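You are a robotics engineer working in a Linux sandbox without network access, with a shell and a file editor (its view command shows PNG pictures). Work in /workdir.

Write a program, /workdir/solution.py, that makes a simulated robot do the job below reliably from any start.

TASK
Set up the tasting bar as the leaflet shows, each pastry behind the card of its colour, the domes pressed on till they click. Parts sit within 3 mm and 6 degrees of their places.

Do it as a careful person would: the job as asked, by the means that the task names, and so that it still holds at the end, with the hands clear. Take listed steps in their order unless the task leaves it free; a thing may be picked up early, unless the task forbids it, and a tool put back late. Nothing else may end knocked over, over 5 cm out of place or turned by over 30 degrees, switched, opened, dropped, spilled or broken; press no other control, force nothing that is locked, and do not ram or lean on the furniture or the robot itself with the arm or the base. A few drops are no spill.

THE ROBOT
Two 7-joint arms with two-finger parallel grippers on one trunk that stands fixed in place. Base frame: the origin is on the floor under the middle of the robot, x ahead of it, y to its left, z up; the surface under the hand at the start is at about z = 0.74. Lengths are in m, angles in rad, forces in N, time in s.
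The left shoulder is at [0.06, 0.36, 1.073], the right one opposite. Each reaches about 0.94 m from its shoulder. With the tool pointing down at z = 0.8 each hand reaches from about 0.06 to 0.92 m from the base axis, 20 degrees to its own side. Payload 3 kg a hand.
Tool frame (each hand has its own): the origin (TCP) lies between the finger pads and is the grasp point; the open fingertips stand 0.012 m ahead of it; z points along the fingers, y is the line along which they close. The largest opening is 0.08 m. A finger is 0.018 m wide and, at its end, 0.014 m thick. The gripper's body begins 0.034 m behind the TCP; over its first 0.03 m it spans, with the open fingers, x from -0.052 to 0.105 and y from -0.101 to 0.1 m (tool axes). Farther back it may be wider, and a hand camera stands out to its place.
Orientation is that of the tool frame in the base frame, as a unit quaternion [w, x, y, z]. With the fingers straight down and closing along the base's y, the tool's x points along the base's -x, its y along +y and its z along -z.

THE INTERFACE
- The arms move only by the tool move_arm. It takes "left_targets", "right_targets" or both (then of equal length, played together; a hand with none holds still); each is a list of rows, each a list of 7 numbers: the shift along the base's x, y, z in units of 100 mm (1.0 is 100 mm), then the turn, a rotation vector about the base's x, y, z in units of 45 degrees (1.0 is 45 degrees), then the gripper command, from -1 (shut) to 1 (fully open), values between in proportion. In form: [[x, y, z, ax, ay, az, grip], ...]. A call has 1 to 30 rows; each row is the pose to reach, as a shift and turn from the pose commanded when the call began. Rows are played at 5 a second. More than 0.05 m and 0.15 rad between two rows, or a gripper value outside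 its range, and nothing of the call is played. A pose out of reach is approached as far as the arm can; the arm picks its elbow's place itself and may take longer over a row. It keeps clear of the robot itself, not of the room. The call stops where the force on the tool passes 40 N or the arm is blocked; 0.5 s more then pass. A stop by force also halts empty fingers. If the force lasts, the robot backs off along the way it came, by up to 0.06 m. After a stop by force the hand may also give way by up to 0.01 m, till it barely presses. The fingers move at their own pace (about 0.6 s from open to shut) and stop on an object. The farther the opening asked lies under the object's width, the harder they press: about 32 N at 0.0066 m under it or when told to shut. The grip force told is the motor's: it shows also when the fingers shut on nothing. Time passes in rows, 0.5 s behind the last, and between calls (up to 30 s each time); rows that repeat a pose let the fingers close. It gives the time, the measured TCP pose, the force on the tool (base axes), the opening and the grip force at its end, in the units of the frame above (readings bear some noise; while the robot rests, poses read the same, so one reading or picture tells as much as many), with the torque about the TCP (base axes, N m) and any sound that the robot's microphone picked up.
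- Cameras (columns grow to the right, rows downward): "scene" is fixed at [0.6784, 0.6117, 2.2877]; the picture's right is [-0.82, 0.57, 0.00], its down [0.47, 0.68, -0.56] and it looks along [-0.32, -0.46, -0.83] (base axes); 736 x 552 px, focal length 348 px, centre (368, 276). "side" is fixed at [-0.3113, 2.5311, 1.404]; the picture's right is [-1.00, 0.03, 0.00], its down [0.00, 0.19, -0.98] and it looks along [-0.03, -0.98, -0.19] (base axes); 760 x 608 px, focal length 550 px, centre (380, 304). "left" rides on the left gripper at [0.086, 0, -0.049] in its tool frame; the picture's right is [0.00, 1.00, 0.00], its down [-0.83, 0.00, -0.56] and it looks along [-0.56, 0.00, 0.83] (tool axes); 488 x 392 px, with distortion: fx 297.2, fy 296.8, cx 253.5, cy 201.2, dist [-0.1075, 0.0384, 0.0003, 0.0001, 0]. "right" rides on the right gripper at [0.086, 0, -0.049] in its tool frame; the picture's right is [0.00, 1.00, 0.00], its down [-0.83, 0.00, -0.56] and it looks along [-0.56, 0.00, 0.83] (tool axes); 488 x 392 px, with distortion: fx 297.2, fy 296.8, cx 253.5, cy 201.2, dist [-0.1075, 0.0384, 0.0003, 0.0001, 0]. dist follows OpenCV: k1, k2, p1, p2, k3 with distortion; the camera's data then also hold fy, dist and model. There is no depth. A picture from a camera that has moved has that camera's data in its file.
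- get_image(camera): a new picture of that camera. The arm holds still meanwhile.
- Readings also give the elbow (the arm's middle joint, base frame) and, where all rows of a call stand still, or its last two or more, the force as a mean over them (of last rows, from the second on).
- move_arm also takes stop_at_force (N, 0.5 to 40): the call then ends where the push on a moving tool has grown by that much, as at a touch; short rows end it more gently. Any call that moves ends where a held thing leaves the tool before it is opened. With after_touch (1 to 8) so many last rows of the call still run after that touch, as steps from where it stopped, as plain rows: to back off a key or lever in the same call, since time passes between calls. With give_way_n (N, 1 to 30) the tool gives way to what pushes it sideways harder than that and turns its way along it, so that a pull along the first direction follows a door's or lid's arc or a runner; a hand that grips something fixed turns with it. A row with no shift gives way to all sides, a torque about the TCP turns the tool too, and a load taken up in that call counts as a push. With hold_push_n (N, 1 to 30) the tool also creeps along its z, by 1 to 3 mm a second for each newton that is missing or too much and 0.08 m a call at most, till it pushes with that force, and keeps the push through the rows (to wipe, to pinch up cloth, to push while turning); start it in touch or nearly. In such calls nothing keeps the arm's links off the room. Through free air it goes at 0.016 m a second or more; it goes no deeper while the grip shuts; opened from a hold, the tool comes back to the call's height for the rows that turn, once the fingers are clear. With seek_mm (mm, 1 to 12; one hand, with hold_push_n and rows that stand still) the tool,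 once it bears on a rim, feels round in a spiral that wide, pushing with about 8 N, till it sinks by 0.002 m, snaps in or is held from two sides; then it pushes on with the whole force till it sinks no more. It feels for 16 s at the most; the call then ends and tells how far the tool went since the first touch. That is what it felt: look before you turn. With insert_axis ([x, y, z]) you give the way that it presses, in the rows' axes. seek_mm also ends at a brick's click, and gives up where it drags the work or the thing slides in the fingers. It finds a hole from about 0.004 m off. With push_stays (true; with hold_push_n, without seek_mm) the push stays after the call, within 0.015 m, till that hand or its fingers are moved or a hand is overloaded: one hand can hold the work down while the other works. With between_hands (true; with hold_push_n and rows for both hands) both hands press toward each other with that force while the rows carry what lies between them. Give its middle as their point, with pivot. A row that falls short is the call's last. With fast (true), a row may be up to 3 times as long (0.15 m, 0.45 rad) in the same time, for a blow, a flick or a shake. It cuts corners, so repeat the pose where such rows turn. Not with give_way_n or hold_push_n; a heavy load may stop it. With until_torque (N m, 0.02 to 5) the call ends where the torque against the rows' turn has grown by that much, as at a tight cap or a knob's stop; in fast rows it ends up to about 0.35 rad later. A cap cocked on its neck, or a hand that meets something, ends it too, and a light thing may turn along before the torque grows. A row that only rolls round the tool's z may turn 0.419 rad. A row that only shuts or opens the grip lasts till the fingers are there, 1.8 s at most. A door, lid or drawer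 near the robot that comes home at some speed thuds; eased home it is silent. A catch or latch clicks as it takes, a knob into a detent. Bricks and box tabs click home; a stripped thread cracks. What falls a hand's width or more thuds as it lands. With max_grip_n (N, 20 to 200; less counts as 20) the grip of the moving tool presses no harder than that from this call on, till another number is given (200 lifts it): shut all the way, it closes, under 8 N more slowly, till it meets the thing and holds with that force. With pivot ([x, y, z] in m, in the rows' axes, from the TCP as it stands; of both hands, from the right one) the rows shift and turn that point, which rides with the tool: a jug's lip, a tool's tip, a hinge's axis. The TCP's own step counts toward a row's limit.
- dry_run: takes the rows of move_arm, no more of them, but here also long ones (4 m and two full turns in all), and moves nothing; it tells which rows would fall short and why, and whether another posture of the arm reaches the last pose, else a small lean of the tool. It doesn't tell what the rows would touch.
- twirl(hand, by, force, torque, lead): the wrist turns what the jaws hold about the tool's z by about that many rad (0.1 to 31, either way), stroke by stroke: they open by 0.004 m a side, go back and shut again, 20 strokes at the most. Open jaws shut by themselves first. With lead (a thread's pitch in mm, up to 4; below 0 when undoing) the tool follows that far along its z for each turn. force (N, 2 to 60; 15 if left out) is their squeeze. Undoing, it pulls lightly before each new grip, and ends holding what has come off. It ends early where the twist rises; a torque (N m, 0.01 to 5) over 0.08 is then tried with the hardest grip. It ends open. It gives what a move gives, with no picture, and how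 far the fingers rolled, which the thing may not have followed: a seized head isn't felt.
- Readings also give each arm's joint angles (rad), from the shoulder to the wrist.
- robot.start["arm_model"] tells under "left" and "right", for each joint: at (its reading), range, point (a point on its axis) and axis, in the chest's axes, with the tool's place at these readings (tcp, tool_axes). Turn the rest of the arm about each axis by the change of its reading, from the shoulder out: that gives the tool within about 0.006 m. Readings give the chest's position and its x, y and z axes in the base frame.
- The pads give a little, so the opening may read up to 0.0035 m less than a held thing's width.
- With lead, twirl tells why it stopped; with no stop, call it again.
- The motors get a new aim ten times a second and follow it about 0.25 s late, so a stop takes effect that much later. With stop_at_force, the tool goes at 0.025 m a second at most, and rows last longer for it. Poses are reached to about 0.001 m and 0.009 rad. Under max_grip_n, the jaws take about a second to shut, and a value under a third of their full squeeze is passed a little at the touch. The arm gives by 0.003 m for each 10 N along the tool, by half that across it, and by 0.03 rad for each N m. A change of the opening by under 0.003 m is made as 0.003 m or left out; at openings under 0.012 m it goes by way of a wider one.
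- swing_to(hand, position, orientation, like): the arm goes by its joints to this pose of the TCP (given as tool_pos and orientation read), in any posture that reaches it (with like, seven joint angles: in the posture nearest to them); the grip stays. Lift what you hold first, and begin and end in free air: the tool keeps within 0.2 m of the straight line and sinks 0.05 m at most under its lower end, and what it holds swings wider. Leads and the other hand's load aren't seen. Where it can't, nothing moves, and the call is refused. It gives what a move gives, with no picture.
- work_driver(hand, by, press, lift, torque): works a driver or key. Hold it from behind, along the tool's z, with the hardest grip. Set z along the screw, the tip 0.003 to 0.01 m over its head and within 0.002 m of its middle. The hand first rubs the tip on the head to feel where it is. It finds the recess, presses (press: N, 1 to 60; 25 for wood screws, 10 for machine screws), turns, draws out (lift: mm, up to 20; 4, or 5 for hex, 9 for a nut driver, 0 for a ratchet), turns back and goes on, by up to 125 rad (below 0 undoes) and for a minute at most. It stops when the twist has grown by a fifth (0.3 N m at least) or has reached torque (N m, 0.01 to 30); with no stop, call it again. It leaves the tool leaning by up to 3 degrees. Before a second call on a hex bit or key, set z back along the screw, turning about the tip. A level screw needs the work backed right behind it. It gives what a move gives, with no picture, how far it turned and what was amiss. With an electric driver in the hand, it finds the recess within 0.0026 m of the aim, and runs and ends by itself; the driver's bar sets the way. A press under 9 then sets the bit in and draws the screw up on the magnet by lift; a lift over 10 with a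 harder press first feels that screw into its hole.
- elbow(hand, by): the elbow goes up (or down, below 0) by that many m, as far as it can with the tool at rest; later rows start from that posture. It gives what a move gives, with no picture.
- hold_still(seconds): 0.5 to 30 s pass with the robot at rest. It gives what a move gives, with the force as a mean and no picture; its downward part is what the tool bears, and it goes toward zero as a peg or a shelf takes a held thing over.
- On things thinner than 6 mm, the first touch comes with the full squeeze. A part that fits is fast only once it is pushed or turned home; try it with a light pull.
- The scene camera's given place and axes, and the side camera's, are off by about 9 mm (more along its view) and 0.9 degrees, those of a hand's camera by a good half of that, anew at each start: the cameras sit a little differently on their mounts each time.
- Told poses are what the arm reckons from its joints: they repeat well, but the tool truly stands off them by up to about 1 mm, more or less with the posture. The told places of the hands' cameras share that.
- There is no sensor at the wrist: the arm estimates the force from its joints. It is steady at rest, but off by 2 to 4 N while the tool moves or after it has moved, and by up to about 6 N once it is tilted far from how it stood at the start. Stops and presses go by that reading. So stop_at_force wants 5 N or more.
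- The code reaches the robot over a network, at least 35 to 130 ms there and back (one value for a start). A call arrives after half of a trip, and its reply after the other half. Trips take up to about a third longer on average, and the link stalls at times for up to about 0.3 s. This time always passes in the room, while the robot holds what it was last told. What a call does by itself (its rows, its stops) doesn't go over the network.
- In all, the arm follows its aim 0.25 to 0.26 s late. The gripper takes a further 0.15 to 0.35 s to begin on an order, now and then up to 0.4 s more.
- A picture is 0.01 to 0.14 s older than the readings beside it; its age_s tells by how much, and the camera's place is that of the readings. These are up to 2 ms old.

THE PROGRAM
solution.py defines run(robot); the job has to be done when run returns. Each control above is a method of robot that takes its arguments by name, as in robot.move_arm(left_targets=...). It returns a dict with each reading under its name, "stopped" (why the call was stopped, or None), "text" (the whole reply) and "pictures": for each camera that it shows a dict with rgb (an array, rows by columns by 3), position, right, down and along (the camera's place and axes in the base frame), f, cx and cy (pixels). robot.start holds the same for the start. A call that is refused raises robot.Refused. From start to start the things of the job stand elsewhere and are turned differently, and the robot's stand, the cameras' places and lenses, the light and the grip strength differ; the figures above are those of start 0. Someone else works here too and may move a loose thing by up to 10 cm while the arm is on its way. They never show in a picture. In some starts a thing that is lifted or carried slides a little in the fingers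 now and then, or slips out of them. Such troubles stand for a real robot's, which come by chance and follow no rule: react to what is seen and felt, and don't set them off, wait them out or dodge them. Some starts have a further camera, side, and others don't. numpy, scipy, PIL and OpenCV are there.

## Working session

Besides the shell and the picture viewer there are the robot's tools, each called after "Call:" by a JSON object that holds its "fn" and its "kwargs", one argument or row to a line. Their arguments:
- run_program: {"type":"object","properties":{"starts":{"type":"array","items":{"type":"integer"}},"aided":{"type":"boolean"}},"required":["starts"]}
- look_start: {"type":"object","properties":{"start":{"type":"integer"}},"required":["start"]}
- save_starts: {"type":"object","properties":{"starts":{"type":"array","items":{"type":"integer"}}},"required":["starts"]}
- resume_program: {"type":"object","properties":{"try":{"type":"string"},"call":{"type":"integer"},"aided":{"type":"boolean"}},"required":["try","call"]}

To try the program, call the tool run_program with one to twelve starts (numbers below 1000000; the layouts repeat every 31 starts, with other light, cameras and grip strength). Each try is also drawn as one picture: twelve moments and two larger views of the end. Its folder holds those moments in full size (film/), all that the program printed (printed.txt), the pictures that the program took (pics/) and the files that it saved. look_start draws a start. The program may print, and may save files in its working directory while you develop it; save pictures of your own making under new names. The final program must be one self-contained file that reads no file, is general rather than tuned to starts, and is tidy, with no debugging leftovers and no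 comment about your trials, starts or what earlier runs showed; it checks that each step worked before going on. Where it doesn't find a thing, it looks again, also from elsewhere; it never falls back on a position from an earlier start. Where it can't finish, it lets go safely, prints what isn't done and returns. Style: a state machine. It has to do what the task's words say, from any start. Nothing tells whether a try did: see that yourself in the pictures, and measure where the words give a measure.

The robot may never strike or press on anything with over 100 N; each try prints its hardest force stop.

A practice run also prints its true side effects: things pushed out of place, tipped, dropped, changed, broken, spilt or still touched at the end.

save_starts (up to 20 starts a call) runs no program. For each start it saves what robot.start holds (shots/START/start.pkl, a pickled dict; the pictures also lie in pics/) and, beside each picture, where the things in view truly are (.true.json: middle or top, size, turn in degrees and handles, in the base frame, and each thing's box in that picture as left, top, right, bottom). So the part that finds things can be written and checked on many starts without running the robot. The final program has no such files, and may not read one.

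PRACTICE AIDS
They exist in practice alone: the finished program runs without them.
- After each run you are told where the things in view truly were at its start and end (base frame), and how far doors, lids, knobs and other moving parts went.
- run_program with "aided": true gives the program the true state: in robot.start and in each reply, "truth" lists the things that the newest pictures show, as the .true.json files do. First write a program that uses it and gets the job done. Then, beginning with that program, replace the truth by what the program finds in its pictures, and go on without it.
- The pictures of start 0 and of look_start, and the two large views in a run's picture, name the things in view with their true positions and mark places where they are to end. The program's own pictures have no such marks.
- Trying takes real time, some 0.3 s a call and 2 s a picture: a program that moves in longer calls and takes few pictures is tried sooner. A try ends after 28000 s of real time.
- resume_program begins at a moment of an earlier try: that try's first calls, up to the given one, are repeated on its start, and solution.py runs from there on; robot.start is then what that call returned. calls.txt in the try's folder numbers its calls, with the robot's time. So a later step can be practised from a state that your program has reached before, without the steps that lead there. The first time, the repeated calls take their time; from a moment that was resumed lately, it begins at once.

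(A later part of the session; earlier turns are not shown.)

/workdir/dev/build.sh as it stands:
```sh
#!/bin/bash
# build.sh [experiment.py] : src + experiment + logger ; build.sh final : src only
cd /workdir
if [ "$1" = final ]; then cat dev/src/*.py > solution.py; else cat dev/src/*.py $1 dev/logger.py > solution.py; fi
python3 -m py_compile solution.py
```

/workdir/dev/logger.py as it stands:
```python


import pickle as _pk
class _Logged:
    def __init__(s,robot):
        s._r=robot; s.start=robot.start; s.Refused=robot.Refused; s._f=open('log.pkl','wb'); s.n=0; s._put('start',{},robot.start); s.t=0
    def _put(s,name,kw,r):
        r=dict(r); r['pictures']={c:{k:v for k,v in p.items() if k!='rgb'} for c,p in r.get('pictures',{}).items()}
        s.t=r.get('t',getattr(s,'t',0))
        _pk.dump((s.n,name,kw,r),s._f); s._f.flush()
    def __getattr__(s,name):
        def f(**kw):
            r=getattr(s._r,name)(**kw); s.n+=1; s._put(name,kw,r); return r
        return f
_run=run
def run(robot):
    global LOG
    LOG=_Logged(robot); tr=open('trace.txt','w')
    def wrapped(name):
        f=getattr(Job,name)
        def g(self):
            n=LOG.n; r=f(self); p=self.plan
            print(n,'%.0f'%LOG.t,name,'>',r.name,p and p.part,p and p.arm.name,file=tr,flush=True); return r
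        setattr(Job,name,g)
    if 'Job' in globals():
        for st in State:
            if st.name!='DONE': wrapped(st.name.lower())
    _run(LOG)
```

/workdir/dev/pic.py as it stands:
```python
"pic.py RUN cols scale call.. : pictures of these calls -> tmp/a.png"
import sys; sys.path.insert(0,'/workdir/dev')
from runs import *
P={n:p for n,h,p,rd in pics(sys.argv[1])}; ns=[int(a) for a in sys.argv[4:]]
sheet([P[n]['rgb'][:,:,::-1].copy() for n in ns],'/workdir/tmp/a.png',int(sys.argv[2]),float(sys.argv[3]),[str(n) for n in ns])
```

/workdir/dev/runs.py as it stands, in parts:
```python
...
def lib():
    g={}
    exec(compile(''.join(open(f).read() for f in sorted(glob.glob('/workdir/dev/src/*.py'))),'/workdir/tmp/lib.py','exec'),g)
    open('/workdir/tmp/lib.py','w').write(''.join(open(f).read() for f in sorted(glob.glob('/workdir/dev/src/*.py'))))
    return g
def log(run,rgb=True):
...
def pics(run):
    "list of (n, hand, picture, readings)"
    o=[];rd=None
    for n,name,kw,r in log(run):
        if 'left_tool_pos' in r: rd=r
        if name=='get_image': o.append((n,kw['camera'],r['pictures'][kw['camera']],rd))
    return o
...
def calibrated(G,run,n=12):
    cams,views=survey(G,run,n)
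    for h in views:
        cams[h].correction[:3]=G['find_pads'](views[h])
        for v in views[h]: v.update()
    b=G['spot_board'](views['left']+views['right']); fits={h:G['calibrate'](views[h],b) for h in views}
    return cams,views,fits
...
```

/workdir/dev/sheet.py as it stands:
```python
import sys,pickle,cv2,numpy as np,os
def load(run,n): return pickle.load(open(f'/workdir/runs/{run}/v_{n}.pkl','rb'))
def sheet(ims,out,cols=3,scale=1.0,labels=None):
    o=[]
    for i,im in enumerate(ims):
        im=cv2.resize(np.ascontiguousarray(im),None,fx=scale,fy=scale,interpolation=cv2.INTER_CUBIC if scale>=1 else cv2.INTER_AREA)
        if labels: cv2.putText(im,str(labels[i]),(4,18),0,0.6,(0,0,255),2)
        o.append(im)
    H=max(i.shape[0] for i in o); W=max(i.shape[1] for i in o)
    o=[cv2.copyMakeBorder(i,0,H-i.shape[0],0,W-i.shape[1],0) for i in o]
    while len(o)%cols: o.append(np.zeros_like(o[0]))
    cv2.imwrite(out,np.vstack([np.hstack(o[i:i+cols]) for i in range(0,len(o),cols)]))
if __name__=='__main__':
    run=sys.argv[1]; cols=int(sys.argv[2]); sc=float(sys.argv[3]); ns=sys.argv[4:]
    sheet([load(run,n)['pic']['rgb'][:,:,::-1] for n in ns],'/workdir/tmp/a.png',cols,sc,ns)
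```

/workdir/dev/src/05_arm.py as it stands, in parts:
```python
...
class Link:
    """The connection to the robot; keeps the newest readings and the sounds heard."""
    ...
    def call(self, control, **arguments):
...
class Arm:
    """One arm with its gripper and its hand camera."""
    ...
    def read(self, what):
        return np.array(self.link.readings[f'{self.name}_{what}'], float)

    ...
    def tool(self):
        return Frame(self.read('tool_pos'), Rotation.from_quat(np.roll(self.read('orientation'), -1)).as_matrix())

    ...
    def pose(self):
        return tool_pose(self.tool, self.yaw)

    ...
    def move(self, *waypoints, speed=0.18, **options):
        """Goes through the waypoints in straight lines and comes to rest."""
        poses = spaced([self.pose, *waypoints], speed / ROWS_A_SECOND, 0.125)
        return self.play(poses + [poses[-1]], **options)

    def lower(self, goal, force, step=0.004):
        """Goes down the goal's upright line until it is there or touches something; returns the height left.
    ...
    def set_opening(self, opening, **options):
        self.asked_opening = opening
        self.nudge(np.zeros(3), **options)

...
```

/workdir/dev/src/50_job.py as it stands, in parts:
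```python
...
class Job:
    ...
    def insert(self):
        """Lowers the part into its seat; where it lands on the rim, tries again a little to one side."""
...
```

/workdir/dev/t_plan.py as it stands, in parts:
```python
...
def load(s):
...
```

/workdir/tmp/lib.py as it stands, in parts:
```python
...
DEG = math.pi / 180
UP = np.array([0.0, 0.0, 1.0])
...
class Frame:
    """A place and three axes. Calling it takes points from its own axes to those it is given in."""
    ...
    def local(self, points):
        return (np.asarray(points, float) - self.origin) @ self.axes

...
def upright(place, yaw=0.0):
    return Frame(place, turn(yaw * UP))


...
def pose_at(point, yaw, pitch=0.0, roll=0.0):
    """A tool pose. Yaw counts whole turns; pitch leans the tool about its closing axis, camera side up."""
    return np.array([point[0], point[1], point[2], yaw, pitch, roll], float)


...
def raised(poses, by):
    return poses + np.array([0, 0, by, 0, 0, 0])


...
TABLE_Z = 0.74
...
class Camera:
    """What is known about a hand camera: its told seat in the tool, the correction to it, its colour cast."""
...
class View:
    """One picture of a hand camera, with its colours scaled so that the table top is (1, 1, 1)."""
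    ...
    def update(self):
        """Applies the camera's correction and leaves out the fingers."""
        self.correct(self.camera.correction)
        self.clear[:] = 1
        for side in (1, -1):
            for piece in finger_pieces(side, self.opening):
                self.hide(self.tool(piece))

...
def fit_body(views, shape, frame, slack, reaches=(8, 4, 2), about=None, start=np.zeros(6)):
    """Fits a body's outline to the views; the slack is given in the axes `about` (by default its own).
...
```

Call:
{"fn": "run_program", "kwargs": {
  "starts": [62,124,155]
}}

```text
start 62: the program ran to its end; ended at 449 s after 375 calls; force stops 0; side effects: none; picture: runs/020_start62/film.png
truly, at the start (base frame, m): tasting board middle [0.648, 0.053, 0.755], turned -90.0 degrees; sample cup middle [0.699, 0.501, 0.75], turned 54.0 degrees; green bakpia pastry middle [0.82, 0.29, 0.756], turned 91.0 degrees; green flavour card middle [0.804, -0.166, 0.768], turned -97.0 degrees; sample cup middle [0.567, 0.457, 0.75], turned -9.0 degrees; yellow bakpia pastry middle [0.818, 0.41, 0.756], turned 91.0 degrees; yellow flavour card middle [0.784, -0.325, 0.768], turned -97.0 degrees; sample cup middle [0.622, 0.37, 0.75], turned 118.0 degrees; purple bakpia pastry middle [0.821, 0.23, 0.756], turned 91.0 degrees; purple flavour card middle [0.814, -0.087, 0.768], turned -97.0 degrees; sample cup middle [0.417, 0.438, 0.75], turned 79.0 degrees; brown bakpia pastry middle [0.819, 0.35, 0.756], turned 91.0 degrees; brown flavour card middle [0.794, -0.245, 0.768], turned -97.0 degrees; sign rod middle [0.776, 0.083, 0.813], turned 82.0 degrees; sign rod middle [0.766, 0.013, 0.813], turned 82.0 degrees; tasting sign middle [0.442,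 0.218, 0.762], turned -84.0 degrees
truly, at the end (base frame, m): tasting board middle [0.648, 0.053, 0.755], turned -90.0 degrees; sample cup middle [0.699, 0.501, 0.75], turned 54.0 degrees; green bakpia pastry middle [0.821, 0.293, 0.756], turned 85.0 degrees; green flavour card middle [0.804, -0.166, 0.768], turned -97.0 degrees; sample cup middle [0.567, 0.457, 0.75], turned -9.0 degrees; yellow bakpia pastry middle [0.819, 0.413, 0.756], turned 85.0 degrees; yellow flavour card middle [0.784, -0.325, 0.768], turned -97.0 degrees; sample cup middle [0.622, 0.37, 0.75], turned 118.0 degrees; purple bakpia pastry middle [0.822, 0.235, 0.756], turned 85.0 degrees; purple flavour card middle [0.814, -0.087, 0.768], turned -97.0 degrees; sample cup middle [0.417, 0.438, 0.75], turned 79.0 degrees; brown bakpia pastry middle [0.82, 0.353, 0.756], turned 85.0 degrees; brown flavour card middle [0.794, -0.245, 0.768], turned -97.0 degrees; sign rod middle [0.776, 0.083, 0.813], turned 82.0 degrees; sign rod middle [0.766, 0.013, 0.813], turned 82.0 degrees; tasting sign middle [0.442, 0.218, 0.762], turned -84.0 degrees
w1 min 33.4 35.9 36.3 w 33.4 36.3 36.9 36.9 g 0.0 1.1 26.7 stops 1.0 late 2.0
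w2 min 35.9 35.9 36.5 w 35.9 36.5 36.7 36.7 g 0.1 0.7 1.5 stops 0.0 late 0.0
w1 min 35.9 36.1 36.5 w 35.9 36.7 37.0 37.0 g 0.0 1.9 3.0 stops 0.0 late 0.0
w2 min 36.3 36.3 36.5 w 36.3 36.7 36.9 36.9 g 0.1 1.9 2.8 stops 0.0 late 0.0

start 124: the program ran to its end; ended at 488 s after 375 calls; force stops 0; side effects: none; picture: runs/020_start124/film.png
truly, at the start (base frame, m): tasting board middle [0.648, 0.053, 0.755], turned -90.0 degrees; sample cup middle [0.699, 0.501, 0.75], turned 54.0 degrees; green bakpia pastry middle [0.82, 0.29, 0.756], turned 91.0 degrees; green flavour card middle [0.804, -0.166, 0.768], turned -97.0 degrees; sample cup middle [0.567, 0.457, 0.75], turned -9.0 degrees; yellow bakpia pastry middle [0.818, 0.41, 0.756], turned 91.0 degrees; yellow flavour card middle [0.784, -0.325, 0.768], turned -97.0 degrees; sample cup middle [0.622, 0.37, 0.75], turned 118.0 degrees; purple bakpia pastry middle [0.821, 0.23, 0.756], turned 91.0 degrees; purple flavour card middle [0.814, -0.087, 0.768], turned -97.0 degrees; sample cup middle [0.417, 0.438, 0.75], turned 79.0 degrees; brown bakpia pastry middle [0.819, 0.35, 0.756], turned 91.0 degrees; brown flavour card middle [0.794, -0.245, 0.768], turned -97.0 degrees; sign rod middle [0.776, 0.083, 0.813], turned 82.0 degrees; sign rod middle [0.766, 0.013, 0.813], turned 82.0 degrees; tasting sign middle [0.442, 0.218, 0.762], turned -84.0 degrees
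truly, at the end (base frame, m): tasting board middle [0.648, 0.053, 0.755], turned -90.0 degrees; sample cup middle [0.699, 0.501, 0.75], turned 54.0 degrees; green bakpia pastry middle [0.821, 0.291, 0.756], turned 85.0 degrees; green flavour card middle [0.804, -0.166, 0.768], turned -97.0 degrees; sample cup middle [0.567, 0.457, 0.75], turned -9.0 degrees; yellow bakpia pastry middle [0.82, 0.414, 0.756], turned 85.0 degrees; yellow flavour card middle [0.784, -0.325, 0.768], turned -97.0 degrees; sample cup middle [0.622, 0.37, 0.75], turned 118.0 degrees; purple bakpia pastry middle [0.822, 0.234, 0.756], turned 85.0 degrees; purple flavour card middle [0.814, -0.087, 0.768], turned -97.0 degrees; sample cup middle [0.417, 0.438, 0.75], turned 79.0 degrees; brown bakpia pastry middle [0.82, 0.355, 0.756], turned 85.0 degrees; brown flavour card middle [0.794, -0.245, 0.768], turned -97.0 degrees; sign rod middle [0.776, 0.083, 0.813], turned 82.0 degrees; sign rod middle [0.766, 0.013, 0.813], turned 82.0 degrees; tasting sign middle [0.442, 0.218, 0.762], turned -84.0 degrees
w1 min 29.4 29.4 36.7 w 29.4 36.7 37.1 37.1 g 0.0 2.1 8.8 stops 1.0 late 8.0
w2 min 30.8 33.6 36.4 w 30.8 36.7 37.1 37.1 g 0.1 1.3 12.3 stops 1.0 late 2.0
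w1 min 29.7 29.7 36.7 w 29.7 36.7 37.4 37.4 g 0.0 2.0 9.5 stops 1.0 late 4.0
w2 min 29.7 29.7 36.7 w 29.7 36.7 37.1 37.4 g 0.0 1.9 16.7 stops 2.0 late 11.0

start 155: the program ran to its end; ended at 485 s after 375 calls; force stops 0; side effects: none; picture: runs/020_start155/film.png
truly, at the start (base frame, m): tasting board middle [0.648, 0.053, 0.755], turned -90.0 degrees; sample cup middle [0.699, 0.501, 0.75], turned 54.0 degrees; green bakpia pastry middle [0.82, 0.29, 0.756], turned 91.0 degrees; green flavour card middle [0.804, -0.166, 0.768], turned -97.0 degrees; sample cup middle [0.567, 0.457, 0.75], turned -9.0 degrees; yellow bakpia pastry middle [0.818, 0.41, 0.756], turned 91.0 degrees; yellow flavour card middle [0.784, -0.325, 0.768], turned -97.0 degrees; sample cup middle [0.622, 0.37, 0.75], turned 118.0 degrees; purple bakpia pastry middle [0.821, 0.23, 0.756], turned 91.0 degrees; purple flavour card middle [0.814, -0.087, 0.768], turned -97.0 degrees; sample cup middle [0.417, 0.438, 0.75], turned 79.0 degrees; brown bakpia pastry middle [0.819, 0.35, 0.756], turned 91.0 degrees; brown flavour card middle [0.794, -0.245, 0.768], turned -97.0 degrees; sign rod middle [0.776, 0.083, 0.813], turned 82.0 degrees; sign rod middle [0.766, 0.013, 0.813], turned 82.0 degrees; tasting sign middle [0.442, 0.218, 0.762], turned -84.0 degrees
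truly, at the end (base frame, m): tasting board middle [0.648, 0.053, 0.755], turned -90.0 degrees; sample cup middle [0.699, 0.501, 0.75], turned 54.0 degrees; green bakpia pastry middle [0.821, 0.293, 0.756], turned 85.0 degrees; green flavour card middle [0.804, -0.166, 0.768], turned -97.0 degrees; sample cup middle [0.567, 0.457, 0.75], turned -9.0 degrees; yellow bakpia pastry middle [0.82, 0.415, 0.756], turned 85.0 degrees; yellow flavour card middle [0.784, -0.325, 0.768], turned -97.0 degrees; sample cup middle [0.622, 0.37, 0.75], turned 118.0 degrees; purple bakpia pastry middle [0.822, 0.233, 0.756], turned 85.0 degrees; purple flavour card middle [0.814, -0.087, 0.768], turned -97.0 degrees; sample cup middle [0.417, 0.438, 0.75], turned 79.0 degrees; brown bakpia pastry middle [0.822, 0.356, 0.756], turned 85.0 degrees; brown flavour card middle [0.794, -0.245, 0.768], turned -97.0 degrees; sign rod middle [0.776, 0.083, 0.813], turned 82.0 degrees; sign rod middle [0.766, 0.013, 0.813], turned 82.0 degrees; tasting sign middle [0.442, 0.218, 0.762], turned -84.0 degrees
w1 min 31.6 34.6 36.5 w 31.6 36.5 37.0 37.0 g 0.0 1.8 15.3 stops 0.0 late 7.0
w2 min 29.4 35.4 36.5 w 29.4 36.5 37.0 37.0 g 0.0 0.7 7.6 stops 0.0 late 9.0
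w1 min 29.7 35.9 36.5 w 35.9 36.5 36.7 36.7 g 0.0 1.3 2.4 stops 0.0 late 2.0
w2 min 29.2 34.8 36.5 w 29.2 36.7 36.7 37.0 g 0.0 0.6 7.8 stops 0.0 late 6.0
```

```bash
cd /workdir && cat > dev/exp_e.py <<'E'
def run(robot):
    link=Link(robot); L,R=Arm(link,'left'),Arm(link,'right')
    L.move(L.park)
    g=lambda w:2*w/.08-1
    def go(ws,dz=0,**o):
        t=link.readings['t']
        r=link.call('move_arm',left_targets=[[0,0,dz*10*min(1,(k+1)/2),0,0,0,g(w)] for k,w in enumerate(ws)],**o); L.asked_opening=ws[-1]
        seen.append((L.opening*1e3,bool(r['stopped']),r['t']-t))
    def w1(): go([.0405]*3,.004); go([.0352,.0352,.0365,.0365],-.004); go([.0365])
    def w2(): go([.0405]*3); go([.0352,.0365,.0365]); go([.0365])
    for (x,y),v in zip([(.82,.29),(.818,.41),(.821,.23),(.819,.35)],(w1,w2,w1,w2)):
        p=pose_at((x,y,.7674),70*DEG); L.set_opening(.056,max_grip_n=20)
        L.move(raised(L.pose,max(0,.84-L.pose[2])),raised(p,.07)); L.lower(p,5)
        res=[]
        for i in range(25):
            seen=[]; v(); res.append((min(s[0] for s in seen),L.opening*1e3,float(L.read('grasp_force')),any(s[1] for s in seen),seen[2][2]>1.05,seen[1][2]))
            if i in (0,12):
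                st=L.move(raised(p,.06),raised(p,.06)+[-.1,0,0,.5,0,0],raised(p,.06),raised(p,.002))
                if st: print('carry',st[:60])
                L.move(p)
        a=np.array(res,float); print(v.__name__,'min',*np.round(np.sort(a[:,0])[[0,1,12]],1),'w',*np.round(np.sort(a[:,1])[[0,12,-2,-1]],1),'g',*np.round(np.sort(a[:,2])[[0,12,-1]],1),'stops',a[:,3].sum(),'late',a[:,4].sum(),'dt',*np.round(np.sort(a[:,5])[[12,-3,-2,-1]],1))
    L.set_opening(.056); L.move(raised(L.pose,.07))
E
dev/build.sh dev/exp_e.py
```

```text
(no output)
```

Call:
{"fn": "run_program", "kwargs": {
  "starts": [0,124,155]
}}

```text
start 0: the program ran to its end; ended at 450 s after 331 calls; force stops 0; side effects: none; picture: runs/021_start0/film.png
truly, at the start (base frame, m): tasting board middle [0.648, 0.052, 0.755], turned -90.0 degrees; sample cup middle [0.699, 0.501, 0.75], turned 54.0 degrees; green bakpia pastry middle [0.82, 0.29, 0.756], turned 91.0 degrees; green flavour card middle [0.804, -0.166, 0.768], turned -97.0 degrees; sample cup middle [0.568, 0.457, 0.75], turned -9.0 degrees; yellow bakpia pastry middle [0.818, 0.41, 0.756], turned 91.0 degrees; yellow flavour card middle [0.784, -0.325, 0.768], turned -97.0 degrees; sample cup middle [0.623, 0.37, 0.75], turned 118.0 degrees; purple bakpia pastry middle [0.821, 0.23, 0.756], turned 91.0 degrees; purple flavour card middle [0.814, -0.087, 0.768], turned -97.0 degrees; sample cup middle [0.417, 0.438, 0.75], turned 79.0 degrees; brown bakpia pastry middle [0.819, 0.35, 0.756], turned 91.0 degrees; brown flavour card middle [0.794, -0.246, 0.768], turned -97.0 degrees; sign rod middle [0.776, 0.082, 0.813], turned 82.0 degrees; sign rod middle [0.766, 0.013, 0.813], turned 82.0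 degrees; tasting sign middle [0.442, 0.218, 0.762], turned -84.0 degrees
truly, at the end (base frame, m): tasting board middle [0.648, 0.052, 0.755], turned -90.0 degrees; sample cup middle [0.699, 0.501, 0.75], turned 54.0 degrees; green bakpia pastry middle [0.819, 0.289, 0.756], turned 85.0 degrees; green flavour card middle [0.804, -0.166, 0.768], turned -97.0 degrees; sample cup middle [0.568, 0.457, 0.75], turned -9.0 degrees; yellow bakpia pastry middle [0.818, 0.41, 0.756], turned 85.0 degrees; yellow flavour card middle [0.784, -0.325, 0.768], turned -97.0 degrees; sample cup middle [0.623, 0.37, 0.75], turned 118.0 degrees; purple bakpia pastry middle [0.822, 0.23, 0.756], turned 85.0 degrees; purple flavour card middle [0.814, -0.087, 0.768], turned -97.0 degrees; sample cup middle [0.417, 0.438, 0.75], turned 79.0 degrees; brown bakpia pastry middle [0.818, 0.348, 0.756], turned 85.0 degrees; brown flavour card middle [0.794, -0.246, 0.768], turned -97.0 degrees; sign rod middle [0.776, 0.082, 0.813], turned 82.0 degrees; sign rod middle [0.766, 0.013, 0.813], turned 82.0 degrees; tasting sign middle [0.442, 0.218, 0.762], turned -84.0 degrees
w1 min 35.1 35.1 35.9 w 35.1 35.9 36.7 37.1 g 0.0 1.7 2.5 stops 0.0 late 0.0 dt 1.4 1.9 1.9 2.2
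w2 min 31.2 35.1 35.5 w 31.2 35.5 37.1 37.1 g 0.0 0.6 14.3 stops 1.0 late 0.0 dt 1.6 2.3 2.3 2.7
w1 min 35.1 35.1 35.9 w 35.1 35.9 36.7 37.1 g 0.5 2.0 3.3 stops 0.0 late 0.0 dt 1.4 1.8 1.9 2.3
w2 min 35.1 35.1 35.5 w 35.1 35.5 37.1 37.1 g 0.0 0.8 1.6 stops 0.0 late 0.0 dt 1.6 2.2 2.3 2.3

start 124: the program ran to its end; ended at 454 s after 331 calls; force stops 0; side effects: none; picture: runs/021_start124/film.png
truly, at the start (base frame, m): tasting board middle [0.648, 0.053, 0.755], turned -90.0 degrees; sample cup middle [0.699, 0.501, 0.75], turned 54.0 degrees; green bakpia pastry middle [0.82, 0.29, 0.756], turned 91.0 degrees; green flavour card middle [0.804, -0.166, 0.768], turned -97.0 degrees; sample cup middle [0.567, 0.457, 0.75], turned -9.0 degrees; yellow bakpia pastry middle [0.818, 0.41, 0.756], turned 91.0 degrees; yellow flavour card middle [0.784, -0.325, 0.768], turned -97.0 degrees; sample cup middle [0.622, 0.37, 0.75], turned 118.0 degrees; purple bakpia pastry middle [0.821, 0.23, 0.756], turned 91.0 degrees; purple flavour card middle [0.814, -0.087, 0.768], turned -97.0 degrees; sample cup middle [0.417, 0.438, 0.75], turned 79.0 degrees; brown bakpia pastry middle [0.819, 0.35, 0.756], turned 91.0 degrees; brown flavour card middle [0.794, -0.245, 0.768], turned -97.0 degrees; sign rod middle [0.776, 0.083, 0.813], turned 82.0 degrees; sign rod middle [0.766, 0.013, 0.813], turned 82.0 degrees; tasting sign middle [0.442, 0.218, 0.762], turned -84.0 degrees
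truly, at the end (base frame, m): tasting board middle [0.648, 0.053, 0.755], turned -90.0 degrees; sample cup middle [0.699, 0.501, 0.75], turned 54.0 degrees; green bakpia pastry middle [0.819, 0.29, 0.756], turned 85.0 degrees; green flavour card middle [0.804, -0.166, 0.768], turned -97.0 degrees; sample cup middle [0.567, 0.457, 0.75], turned -9.0 degrees; yellow bakpia pastry middle [0.819, 0.412, 0.756], turned 85.0 degrees; yellow flavour card middle [0.784, -0.325, 0.768], turned -97.0 degrees; sample cup middle [0.622, 0.37, 0.75], turned 118.0 degrees; purple bakpia pastry middle [0.826, 0.252, 0.756], turned 90.0 degrees; purple flavour card middle [0.814, -0.087, 0.768], turned -97.0 degrees; sample cup middle [0.417, 0.438, 0.75], turned 79.0 degrees; brown bakpia pastry middle [0.82, 0.351, 0.756], turned 85.0 degrees; brown flavour card middle [0.794, -0.245, 0.768], turned -97.0 degrees; sign rod middle [0.776, 0.083, 0.813], turned 82.0 degrees; sign rod middle [0.766, 0.013, 0.813], turned 82.0 degrees; tasting sign middle [0.442, 0.218, 0.762], turned -84.0 degrees
w1 min 35.3 35.3 35.7 w 35.3 36.0 36.7 37.1 g 0.0 1.7 22.2 stops 0.0 late 2.0 dt 1.4 1.9 1.9 1.9
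w2 min 35.3 35.3 35.7 w 35.3 35.7 37.4 37.4 g 0.0 1.3 2.5 stops 0.0 late 0.0 dt 1.6 2.1 2.1 2.2
w1 min 35.3 35.3 35.3 w 35.3 35.3 35.3 35.3 g 0.0 0.1 0.2 stops 0.0 late 0.0 dt 1.4 1.4 1.4 1.5
w2 min 35.0 35.3 36.0 w 35.0 36.0 36.7 37.4 g 0.1 1.2 2.1 stops 0.0 late 0.0 dt 1.5 1.9 2.1 2.3

start 155: the program ran to its end; ended at 450 s after 332 calls; force stops 0; side effects: taste bakpia4 broken; picture: runs/021_start155/film.png
truly, at the start (base frame, m): tasting board middle [0.648, 0.053, 0.755], turned -90.0 degrees; sample cup middle [0.699, 0.501, 0.75], turned 54.0 degrees; green bakpia pastry middle [0.82, 0.29, 0.756], turned 91.0 degrees; green flavour card middle [0.804, -0.166, 0.768], turned -97.0 degrees; sample cup middle [0.567, 0.457, 0.75], turned -9.0 degrees; yellow bakpia pastry middle [0.818, 0.41, 0.756], turned 91.0 degrees; yellow flavour card middle [0.784, -0.325, 0.768], turned -97.0 degrees; sample cup middle [0.622, 0.37, 0.75], turned 118.0 degrees; purple bakpia pastry middle [0.821, 0.23, 0.756], turned 91.0 degrees; purple flavour card middle [0.814, -0.087, 0.768], turned -97.0 degrees; sample cup middle [0.417, 0.438, 0.75], turned 79.0 degrees; brown bakpia pastry middle [0.819, 0.35, 0.756], turned 91.0 degrees; brown flavour card middle [0.794, -0.245, 0.768], turned -97.0 degrees; sign rod middle [0.776, 0.083, 0.813], turned 82.0 degrees; sign rod middle [0.766, 0.013, 0.813], turned 82.0 degrees; tasting sign middle [0.442, 0.218, 0.762], turned -84.0 degrees
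truly, at the end (base frame, m): tasting board middle [0.648, 0.053, 0.755], turned -90.0 degrees; sample cup middle [0.699, 0.501, 0.75], turned 54.0 degrees; green bakpia pastry middle [0.819, 0.29, 0.756], turned 86.0 degrees; green flavour card middle [0.804, -0.166, 0.768], turned -97.0 degrees; sample cup middle [0.567, 0.457, 0.75], turned -9.0 degrees; yellow bakpia pastry middle [0.818, 0.408, 0.756], turned 85.0 degrees; yellow flavour card middle [0.784, -0.325, 0.768], turned -97.0 degrees; sample cup middle [0.622, 0.37, 0.75], turned 118.0 degrees; purple bakpia pastry middle [0.821, 0.23, 0.756], turned 85.0 degrees; purple flavour card middle [0.814, -0.087, 0.768], turned -97.0 degrees; sample cup middle [0.417, 0.438, 0.75], turned 79.0 degrees; brown bakpia pastry middle [0.813, 0.328, 0.752], turned 96.0 degrees; brown flavour card middle [0.794, -0.245, 0.768], turned -97.0 degrees; sign rod middle [0.776, 0.083, 0.813], turned 82.0 degrees; sign rod middle [0.766, 0.013, 0.813], turned 82.0 degrees; tasting sign middle [0.442, 0.218, 0.762], turned -84.0 degrees
w1 min 35.1 35.1 35.9 w 35.1 35.9 36.7 37.0 g 0.3 1.1 2.6 stops 0.0 late 2.0 dt 1.4 1.9 1.9 1.9
w2 min 35.4 35.4 36.2 w 35.4 36.2 36.7 37.0 g 0.0 0.5 2.9 stops 0.0 late 0.0 dt 1.8 2.2 2.3 2.3
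w1 min 35.4 35.4 35.9 w 35.4 35.9 37.0 37.3 g 0.9 1.8 2.9 stops 0.0 late 2.0 dt 1.4 1.8 1.9 1.9
w2 min 34.8 34.8 35.1 w 34.8 35.1 35.6 35.6 g 0.0 0.1 0.6 stops 0.0 late 0.0 dt 1.5 1.6 1.6 1.6
```

```bash
cd /workdir && python3 - <<'E'
import sys; sys.path.insert(0,'/workdir/dev')
from runs import *
for run in ('021_start0','021_start124','021_start155'):
    L=[x for x in log(run,False) if x[1]=='move_arm']; print(run)
    for i,x in enumerate(L):
        if len(x[2]['left_targets'])>12 and abs((x[2]['left_targets'][0][6]+1)*40-36.5)<.01:
            print('  ',x[0],' '.join('%.1f/%.1f'%(y[3]['left_grip_width']*1e3,y[3]['left_grasp_force']) for y in L[i-3:i+5]),x[3]['left_ft_force'],x[3].get('heard'),x[3]['stopped'])
E
```

```text
021_start0
   8 40.2/0.0 35.5/1.5 35.5/1.1 35.5/0.3 35.5/1.0 40.6/0.1 35.9/2.3 35.9/1.7 [-0.3, -0.2, 0.1] None None
   46 40.6/0.1 36.3/2.1 35.9/1.6 35.9/0.7 35.9/0.8 41.0/0.0 35.1/1.4 35.1/1.4 [-0.4, -2.3, -1.1] None None
   90 40.6/0.1 37.1/7.9 31.2/14.3 36.7/0.0 36.7/0.1 40.6/0.0 35.1/0.4 35.1/1.1 [-1.0, 0.7, 0.5] None None
   128 40.6/0.1 37.1/0.1 37.1/0.0 37.1/0.0 37.1/0.1 41.0/0.1 35.1/0.7 35.5/0.9 [-0.6, -0.2, -0.4] None None
   172 40.6/0.0 35.5/2.1 35.1/1.7 35.1/1.4 35.1/0.8 40.2/0.0 35.5/1.5 35.9/2.0 [0.1, -1.8, -0.4] None None
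   210 40.2/0.1 35.9/1.7 35.9/3.1 35.9/2.4 35.9/2.5 41.0/0.0 36.3/0.1 36.7/2.4 [0.2, -0.7, -0.4] None None
   254 41.0/0.0 36.7/0.1 37.1/0.3 37.1/1.0 36.7/0.1 40.6/0.0 35.9/0.9 35.9/1.0 [-0.1, -0.1, -0.4] None None
   292 41.0/0.0 35.1/1.2 35.1/0.8 35.1/0.4 35.1/0.9 40.2/0.0 35.5/0.8 35.5/0.7 [-0.1, -1.5, -1.3] None None
021_start124
   8 40.9/0.0 37.1/0.9 36.7/0.0 36.7/0.1 36.4/2.6 40.9/0.1 36.7/0.6 36.0/22.2 [-0.3, -0.4, 0.6] None None
   46 40.3/0.1 35.7/2.2 35.7/1.7 35.3/1.6 35.3/0.7 40.6/0.1 35.7/1.2 36.0/1.6 [0.6, -0.6, 2.8] None None
   90 40.3/0.0 35.7/1.3 35.7/1.5 35.7/1.8 35.7/2.1 40.6/0.1 36.0/1.6 36.0/1.1 [-0.8, -1.0, 1.7] None None
   128 40.6/0.1 36.0/1.5 36.0/1.8 36.0/1.6 36.0/1.3 40.9/0.1 36.4/0.2 36.4/0.5 [0.4, -0.3, 2.2] None None
   172 40.6/0.1 35.3/0.1 35.3/0.0 35.3/0.0 35.3/0.1 40.6/0.0 35.3/0.0 35.3/0.0 [-0.2, -2.1, 1.4] None None
   210 40.6/0.0 35.3/0.0 35.3/0.0 35.3/0.1 35.3/0.1 40.6/0.1 35.3/0.0 35.3/0.1 [-0.5, -0.6, 1.3] None None
   254 40.6/0.0 36.0/2.0 36.0/1.5 36.0/1.5 36.0/1.7 40.3/0.1 35.7/1.9 35.7/1.3 [0.2, -0.6, 0.7] None None
   292 40.6/0.0 37.4/0.0 37.4/0.1 37.4/0.1 37.4/0.1 40.6/0.1 36.0/1.4 36.0/0.9 [-0.1, -0.7, 1.9] None None
021_start155
   8 40.0/0.0 35.4/1.9 35.6/2.1 35.4/1.4 35.4/1.7 40.5/0.0 35.9/1.6 35.9/1.1 [-0.4, 0.4, -0.6] None None
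   46 40.5/0.1 35.9/1.0 36.2/2.3 35.9/0.4 35.6/0.1 40.8/0.1 37.0/0.0 36.5/0.4 [-0.3, 1.3, 0.2] None None
   90 40.8/0.1 36.2/0.8 36.2/0.5 36.2/1.1 35.9/1.0 40.0/0.0 35.4/1.3 35.6/1.8 [-0.2, 2.0, -0.4] None None
   128 40.5/0.1 36.7/0.1 36.7/0.0 36.7/0.1 36.7/0.0 40.8/0.1 35.9/1.4 35.9/1.2 [-1.2, 1.1, -1.7] None None
   172 40.8/0.1 35.4/2.2 35.4/1.9 35.4/1.8 35.1/1.7 40.2/0.0 35.6/2.1 35.6/1.5 [-0.4, 1.0, -2.7] None None
   210 40.5/0.1 35.9/2.2 35.9/2.1 35.6/1.2 35.9/1.4 40.8/0.1 36.7/0.9 37.0/1.8 [-1.1, 1.0, -2.0] None None
   255 40.2/0.6 35.4/0.0 35.4/0.0 35.4/0.3 35.4/0.2 40.2/0.0 35.1/0.1 35.4/0.0 [0.5, 3.6, 7.0] None None
   293 40.0/0.1 35.1/0.1 35.1/0.0 37.0/0.1 37.5/0.1 40.5/0.4 35.6/0.4 35.6/0.5 [-4.9, 1.4, 16.6] None None
```

View /workdir/runs/021_start155/film.png

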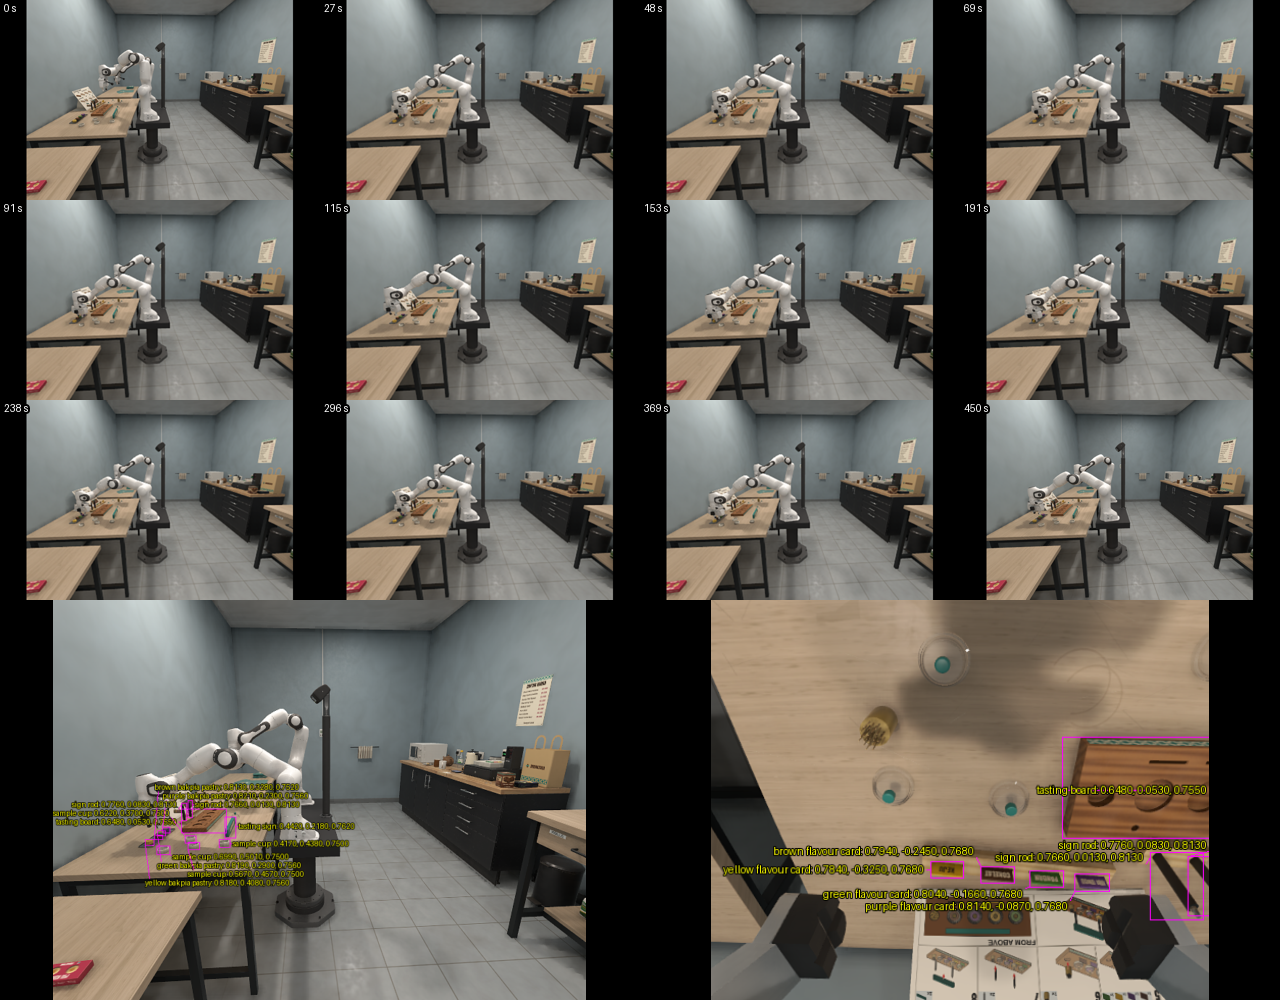

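```bash
cd /workdir
head -50 runs/013_start0/trace.txt | tr '\n' ';' | cut -c1-1500; echo; cat > tmp/aim.py <<'E'
import sys; sys.path.insert(0,'/workdir/dev')
from runs import *
G=lib(); globals().update(G)
run='013_start0'
cams,views,fits=calibrated(G,run)
print({h:(np.round(f.frame.origin*1e3,1),round(f.frame.yaw/DEG,2),round(f.share,2),f.count) for h,f in fits.items()})
board=upright(np.mean([f.frame.origin for f in fits.values()],axis=0)*[1,1,0]+TABLE_Z*UP,np.mean([f.frame.yaw for f in fits.values()]))
tr=[l.split() for l in open(f'runs/{run}/trace.txt')]
st=[(int(t[0]),t[2],' '.join(t[5:-1])) for t in tr]
P=pics(run); L={n:r for n,c,kw,r in log(run,False)}
out=[]
for n,h,p,rd in P:
    s=[x for x in st if x[0]<n][-1]
    out.append((n,h,s[1],s[2],p,rd[h+'_grip_width'],L[n].get('truth')))
pickle.dump((out,{h:(c.seat.origin,c.seat.axes,c.correction,c.table_tint) for h,c in cams.items()},(board.origin,board.yaw)),open('tmp/013.pkl','wb'))
print(' '.join('%d:%s:%s'%(o[0],o[2][:3],o[3][:9].replace(' ','')) for o in out if o[2]!='survey'))
E
python3 tmp/aim.py
```

```text
0 55 survey > CHOOSE None None;44 55 choose > APPROACH cup left;44 76 approach > GRASP cup left;50 84 grasp > CARRY cup left;55 87 carry > AIM cup left;57 91 aim > INSERT cup left;61 94 insert > RELEASE cup left;63 98 release > CHECK cup left;65 98 check > CHOOSE cup left;66 98 choose > APPROACH cup left;66 102 approach > GRASP cup left;70 111 grasp > CARRY cup left;75 115 carry > AIM cup left;77 119 aim > INSERT cup left;81 122 insert > RELEASE cup left;83 125 release > CHECK cup left;85 125 check > CHOOSE cup left;86 125 choose > APPROACH cup left;86 130 approach > GRASP cup left;90 138 grasp > CARRY cup left;95 143 carry > AIM cup left;97 147 aim > INSERT cup left;101 150 insert > RELEASE cup left;103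 153 release > CHECK cup left;105 153 check > CHOOSE cup left;106 153 choose > APPROACH cup left;106 159 approach > GRASP cup left;110 167 grasp > CARRY cup left;115 172 carry > AIM cup left;117 176 aim > INSERT cup left;121 179 insert > RELEASE cup left;123 182 release > CHECK cup left;125 182 check > CHOOSE cup left;126 182 choose > APPROACH green pastry left;126 189 approach > GRASP green pastry left;130 197 grasp > CARRY green pastry left;135 200 carry > AIM green pastry left;137 204 aim > INSERT green pastry left;141 207 insert > RELEASE green pastry left;143 210 release > CHECK green pastry left;145 210 check > CHOOSE green pastry left;146 210 choose > APPROACH purple pastry left;146 215 approach > GRASP purple pastry left;150 223 grasp > CARRY purple pastry left;155 227

{'left': (array([649.2,  52.3, 739.7]), -89.86, 0.98, 1820), 'right': (array([650.4,  52.5, 740.6]), -89.94, 0.98, 1489)}
50:app:cup 54:gra:cup 58:aim:cup 61:aim:cup 66:che:cup 70:app:cup 74:gra:cup 78:aim:cup 81:aim:cup 86:che:cup 90:app:cup 94:gra:cup 98:aim:cup 101:aim:cup 106:che:cup 110:app:cup 114:gra:cup 118:aim:cup 121:aim:cup 126:che:cup 130:app:greenpas 134:gra:greenpas 138:aim:greenpas 141:aim:greenpas 146:che:greenpas 150:app:purplepa 154:gra:purplepa 158:aim:purplepa 161:aim:purplepa 166:che:purplepa 170:app:yellowpa 174:gra:yellowpa 178:aim:yellowpa 181:aim:yellowpa 186:che:yellowpa 190:app:brownpas 230:app:brownpas 234:gra:brownpas 285:app:dome 289:gra:dome 293:aim:dome 296:aim:dome 311:che:dome 315:app:dome 319:gra:dome 323:aim:dome 327:aim:dome 340:che:dome 344:app:dome 348:gra:dome 352:aim:dome 355:aim:dome 375:che:dome 379:app:browncar 383:gra:browncar 387:aim:browncar 390:aim:browncar 395:che:browncar 399:app:greencar 403:gra:greencar 407:aim:greencar 410:aim:greencar 415:che:greencar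 419:app:yellowca 423:gra:yellowca 427:aim:yellowca 477:app:purpleca 481:gra:purpleca 485:aim:purpleca 488:aim:purpleca 594:app:purpleca 597:app:purpleca 648:app:purpleca 651:app:purpleca 702:app:toothpick 706:gra:toothpick 710:aim:toothpick 713:aim:toothpick 718:che:toothpick 724:app:rod 728:gra:rod 732:aim:rod 735:aim:rod 748:che:rod 752:app:rod 756:gra:rod 760:aim:rod 763:aim:rod
```

```bash
cd /workdir && cat > tmp/aim2.py <<'E'
import sys; sys.path.insert(0,'/workdir/dev')
from runs import *
G=lib(); globals().update(G)
out,C,B=pickle.load(open('tmp/013.pkl','rb')); board=upright(*B)
cams={}
for h,(o,a,c,t) in C.items():
    cam=Camera.__new__(Camera); cam.seat=Frame(o,a); cam.correction=c; cam.table_tint=t; cams[h]=cam
V={o[0]:View(o[4],cams[o[1]],o[5]) for o in out if o[2]!='survey'}
if __name__=='__main__':
  for n,h,s,name,p,w,T in out:
    if s not in('aim','check'): continue
    v=V[n]; at=board.local(v.tool.origin); about=board@upright((at[0],at[1],0))
    f=fit_body([v],board_outline,board,(0.004,0.004,0,0,0,0.01),about=about)
    d=f.frame(about.origin*0+[at[0],at[1],0])-about.origin
    tb=[t for t in T if 'board' in t['name']]
    print(n,h[0],s[:3],name[:10],'h%.0f'%(at[2]*1e3),'d %.1f %.1f y%.2f'%(d[0]*1e3,d[1]*1e3,(f.frame.yaw-board.yaw)/DEG),'%.2f %d'%(f.share,f.count),tb and tb[0]['centre'][:2])
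E
python3 tmp/aim2.py
```

```text
58 l aim cup h105 d -0.7 -0.1 y0.02 0.80 125 [0.648, 0.052]
61 l aim cup h58 d -0.4 -0.2 y-0.17 0.81 83 [0.648, 0.052]
66 l che cup h106 d -0.5 -0.1 y0.06 0.91 146 [0.648, 0.052]
78 l aim cup h105 d -0.5 0.1 y-0.01 0.79 155 [0.648, 0.052]
81 l aim cup h58 d -0.4 0.0 y0.06 0.74 82 [0.648, 0.052]
86 l che cup h105 d -0.5 -0.1 y0.02 0.90 177 [0.648, 0.052]
98 l aim cup h106 d -0.7 0.2 y0.05 0.82 157 [0.648, 0.052]
101 l aim cup h59 d -0.1 0.1 y0.07 0.80 97 [0.648, 0.052]
106 l che cup h106 d -0.6 -0.0 y0.05 0.85 163 [0.648, 0.052]
118 l aim cup h107 d -0.5 0.1 y0.04 0.78 166 [0.648, 0.052]
121 l aim cup h59 d -0.8 0.3 y0.10 0.78 104 [0.648, 0.052]
126 l che cup h107 d -0.8 0.2 y0.05 0.87 190 [0.648, 0.052]
138 l aim green past h115 d -1.0 -0.0 y0.03 0.75 124 [0.648, 0.052]
141 l aim green past h70 d -1.0 0.2 y0.04 0.72 96 [0.648, 0.052]
146 l che green past h115 d -1.1 0.0 y0.04 0.80 133 [0.648, 0.052]
158 l aim purple pas h117 d -1.0 0.2 y0.02 0.78 185 [0.648, 0.052]
161 l aim purple pas h70 d -0.6 0.3 y0.08 0.69 111 [0.648, 0.052]
166 l che purple pas h116 d -0.8 0.1 y0.04 0.82 191 [0.648, 0.052]
178 l aim yellow pas h115 d -1.0 -0.0 y0.02 0.69 145 [0.648, 0.052]
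181 l aim yellow pas h70 d -0.9 0.1 y0.09 0.66 105 [0.648, 0.052]
186 l che yellow pas h116 d -0.9 0.0 y0.04 0.78 162 [0.648, 0.052]
293 r aim dome h138 d 0.1 -0.0 y-0.02 0.71 165 [0.648, 0.052]
296 r aim dome h88 d 0.2 0.0 y-0.00 0.64 112 [0.648, 0.052]
311 r che dome h132 d 0.1 -0.1 y-0.01 0.75 169 [0.648, 0.052]
323 r aim dome h139 d -0.5 0.3 y0.02 0.75 203 [0.648, 0.052]
327 r aim dome h91 d -0.2 0.3 y-0.02 0.58 112 [0.648, 0.052]
340 r che dome h140 d -0.1 0.5 y0.01 0.77 202 [0.648, 0.052]
352 r aim dome h141 d -1.1 0.9 y0.20 0.71 97 [0.648, 0.052]
355 r aim dome h140 d -1.1 0.9 y0.17 0.69 95 [0.648, 0.052]
375 r che dome h136 d -1.1 0.9 y0.13 0.71 94 [0.649, 0.052]
387 r aim brown card h110 d 0.7 0.5 y0.03 0.61 95 [0.649, 0.052]
390 r aim brown card h67 d 1.3 0.3 y0.03 0.61 43 [0.649, 0.052]
395 r che brown card h110 d 1.0 0.7 y0.18 0.71 110 [0.649, 0.052]
407 r aim green card h110 d 0.3 1.6 y0.16 0.50 71 [0.649, 0.052]
410 r aim green card h68 d 12.2 2.0 y-0.29 0.45 25 [0.649, 0.052]
415 r che green card h110 d 0.2 1.7 y0.16 0.57 81 [0.649, 0.052]
427 r aim yellow car h110 d 0.6 1.7 y0.26 0.57 98 [0.649, 0.052]
485 r aim purple car h111 d 1.3 0.7 y0.04 0.52 86 [0.649, 0.052]
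488 r aim purple car h68 d 0.5 1.6 y-0.23 0.20 12 [0.649, 0.052]
710 r aim toothpick  h119 d -1.0 0.3 y0.15 0.65 83 [0.648, 0.052]
713 r aim toothpick  h78 d -0.8 0.4 y0.14 0.49 51 [0.648, 0.052]
718 r che toothpick  h119 d -1.1 0.2 y0.01 0.65 82 [0.648, 0.052]
732 l aim rod h186 d -0.9 -0.1 y0.05 0.64 111 [0.648, 0.052]
735 l aim rod h147 d -1.0 0.0 y0.02 0.60 92 [0.648, 0.052]
748 l che rod h186 d -0.8 -0.1 y0.00 0.54 88 [0.648, 0.052]
760 l aim rod h187 d -0.6 -0.1 y0.02 0.65 135 [0.648, 0.052]
763 l aim rod h147 d -0.8 0.1 y0.00 0.63 110 [0.648, 0.052]
```

```bash
cd /workdir && python3 dev/pic.py 013_start0 4 0.75 58 61 138 141 293 296 387 390 407 410 732 735
```

```text
(no output)
```

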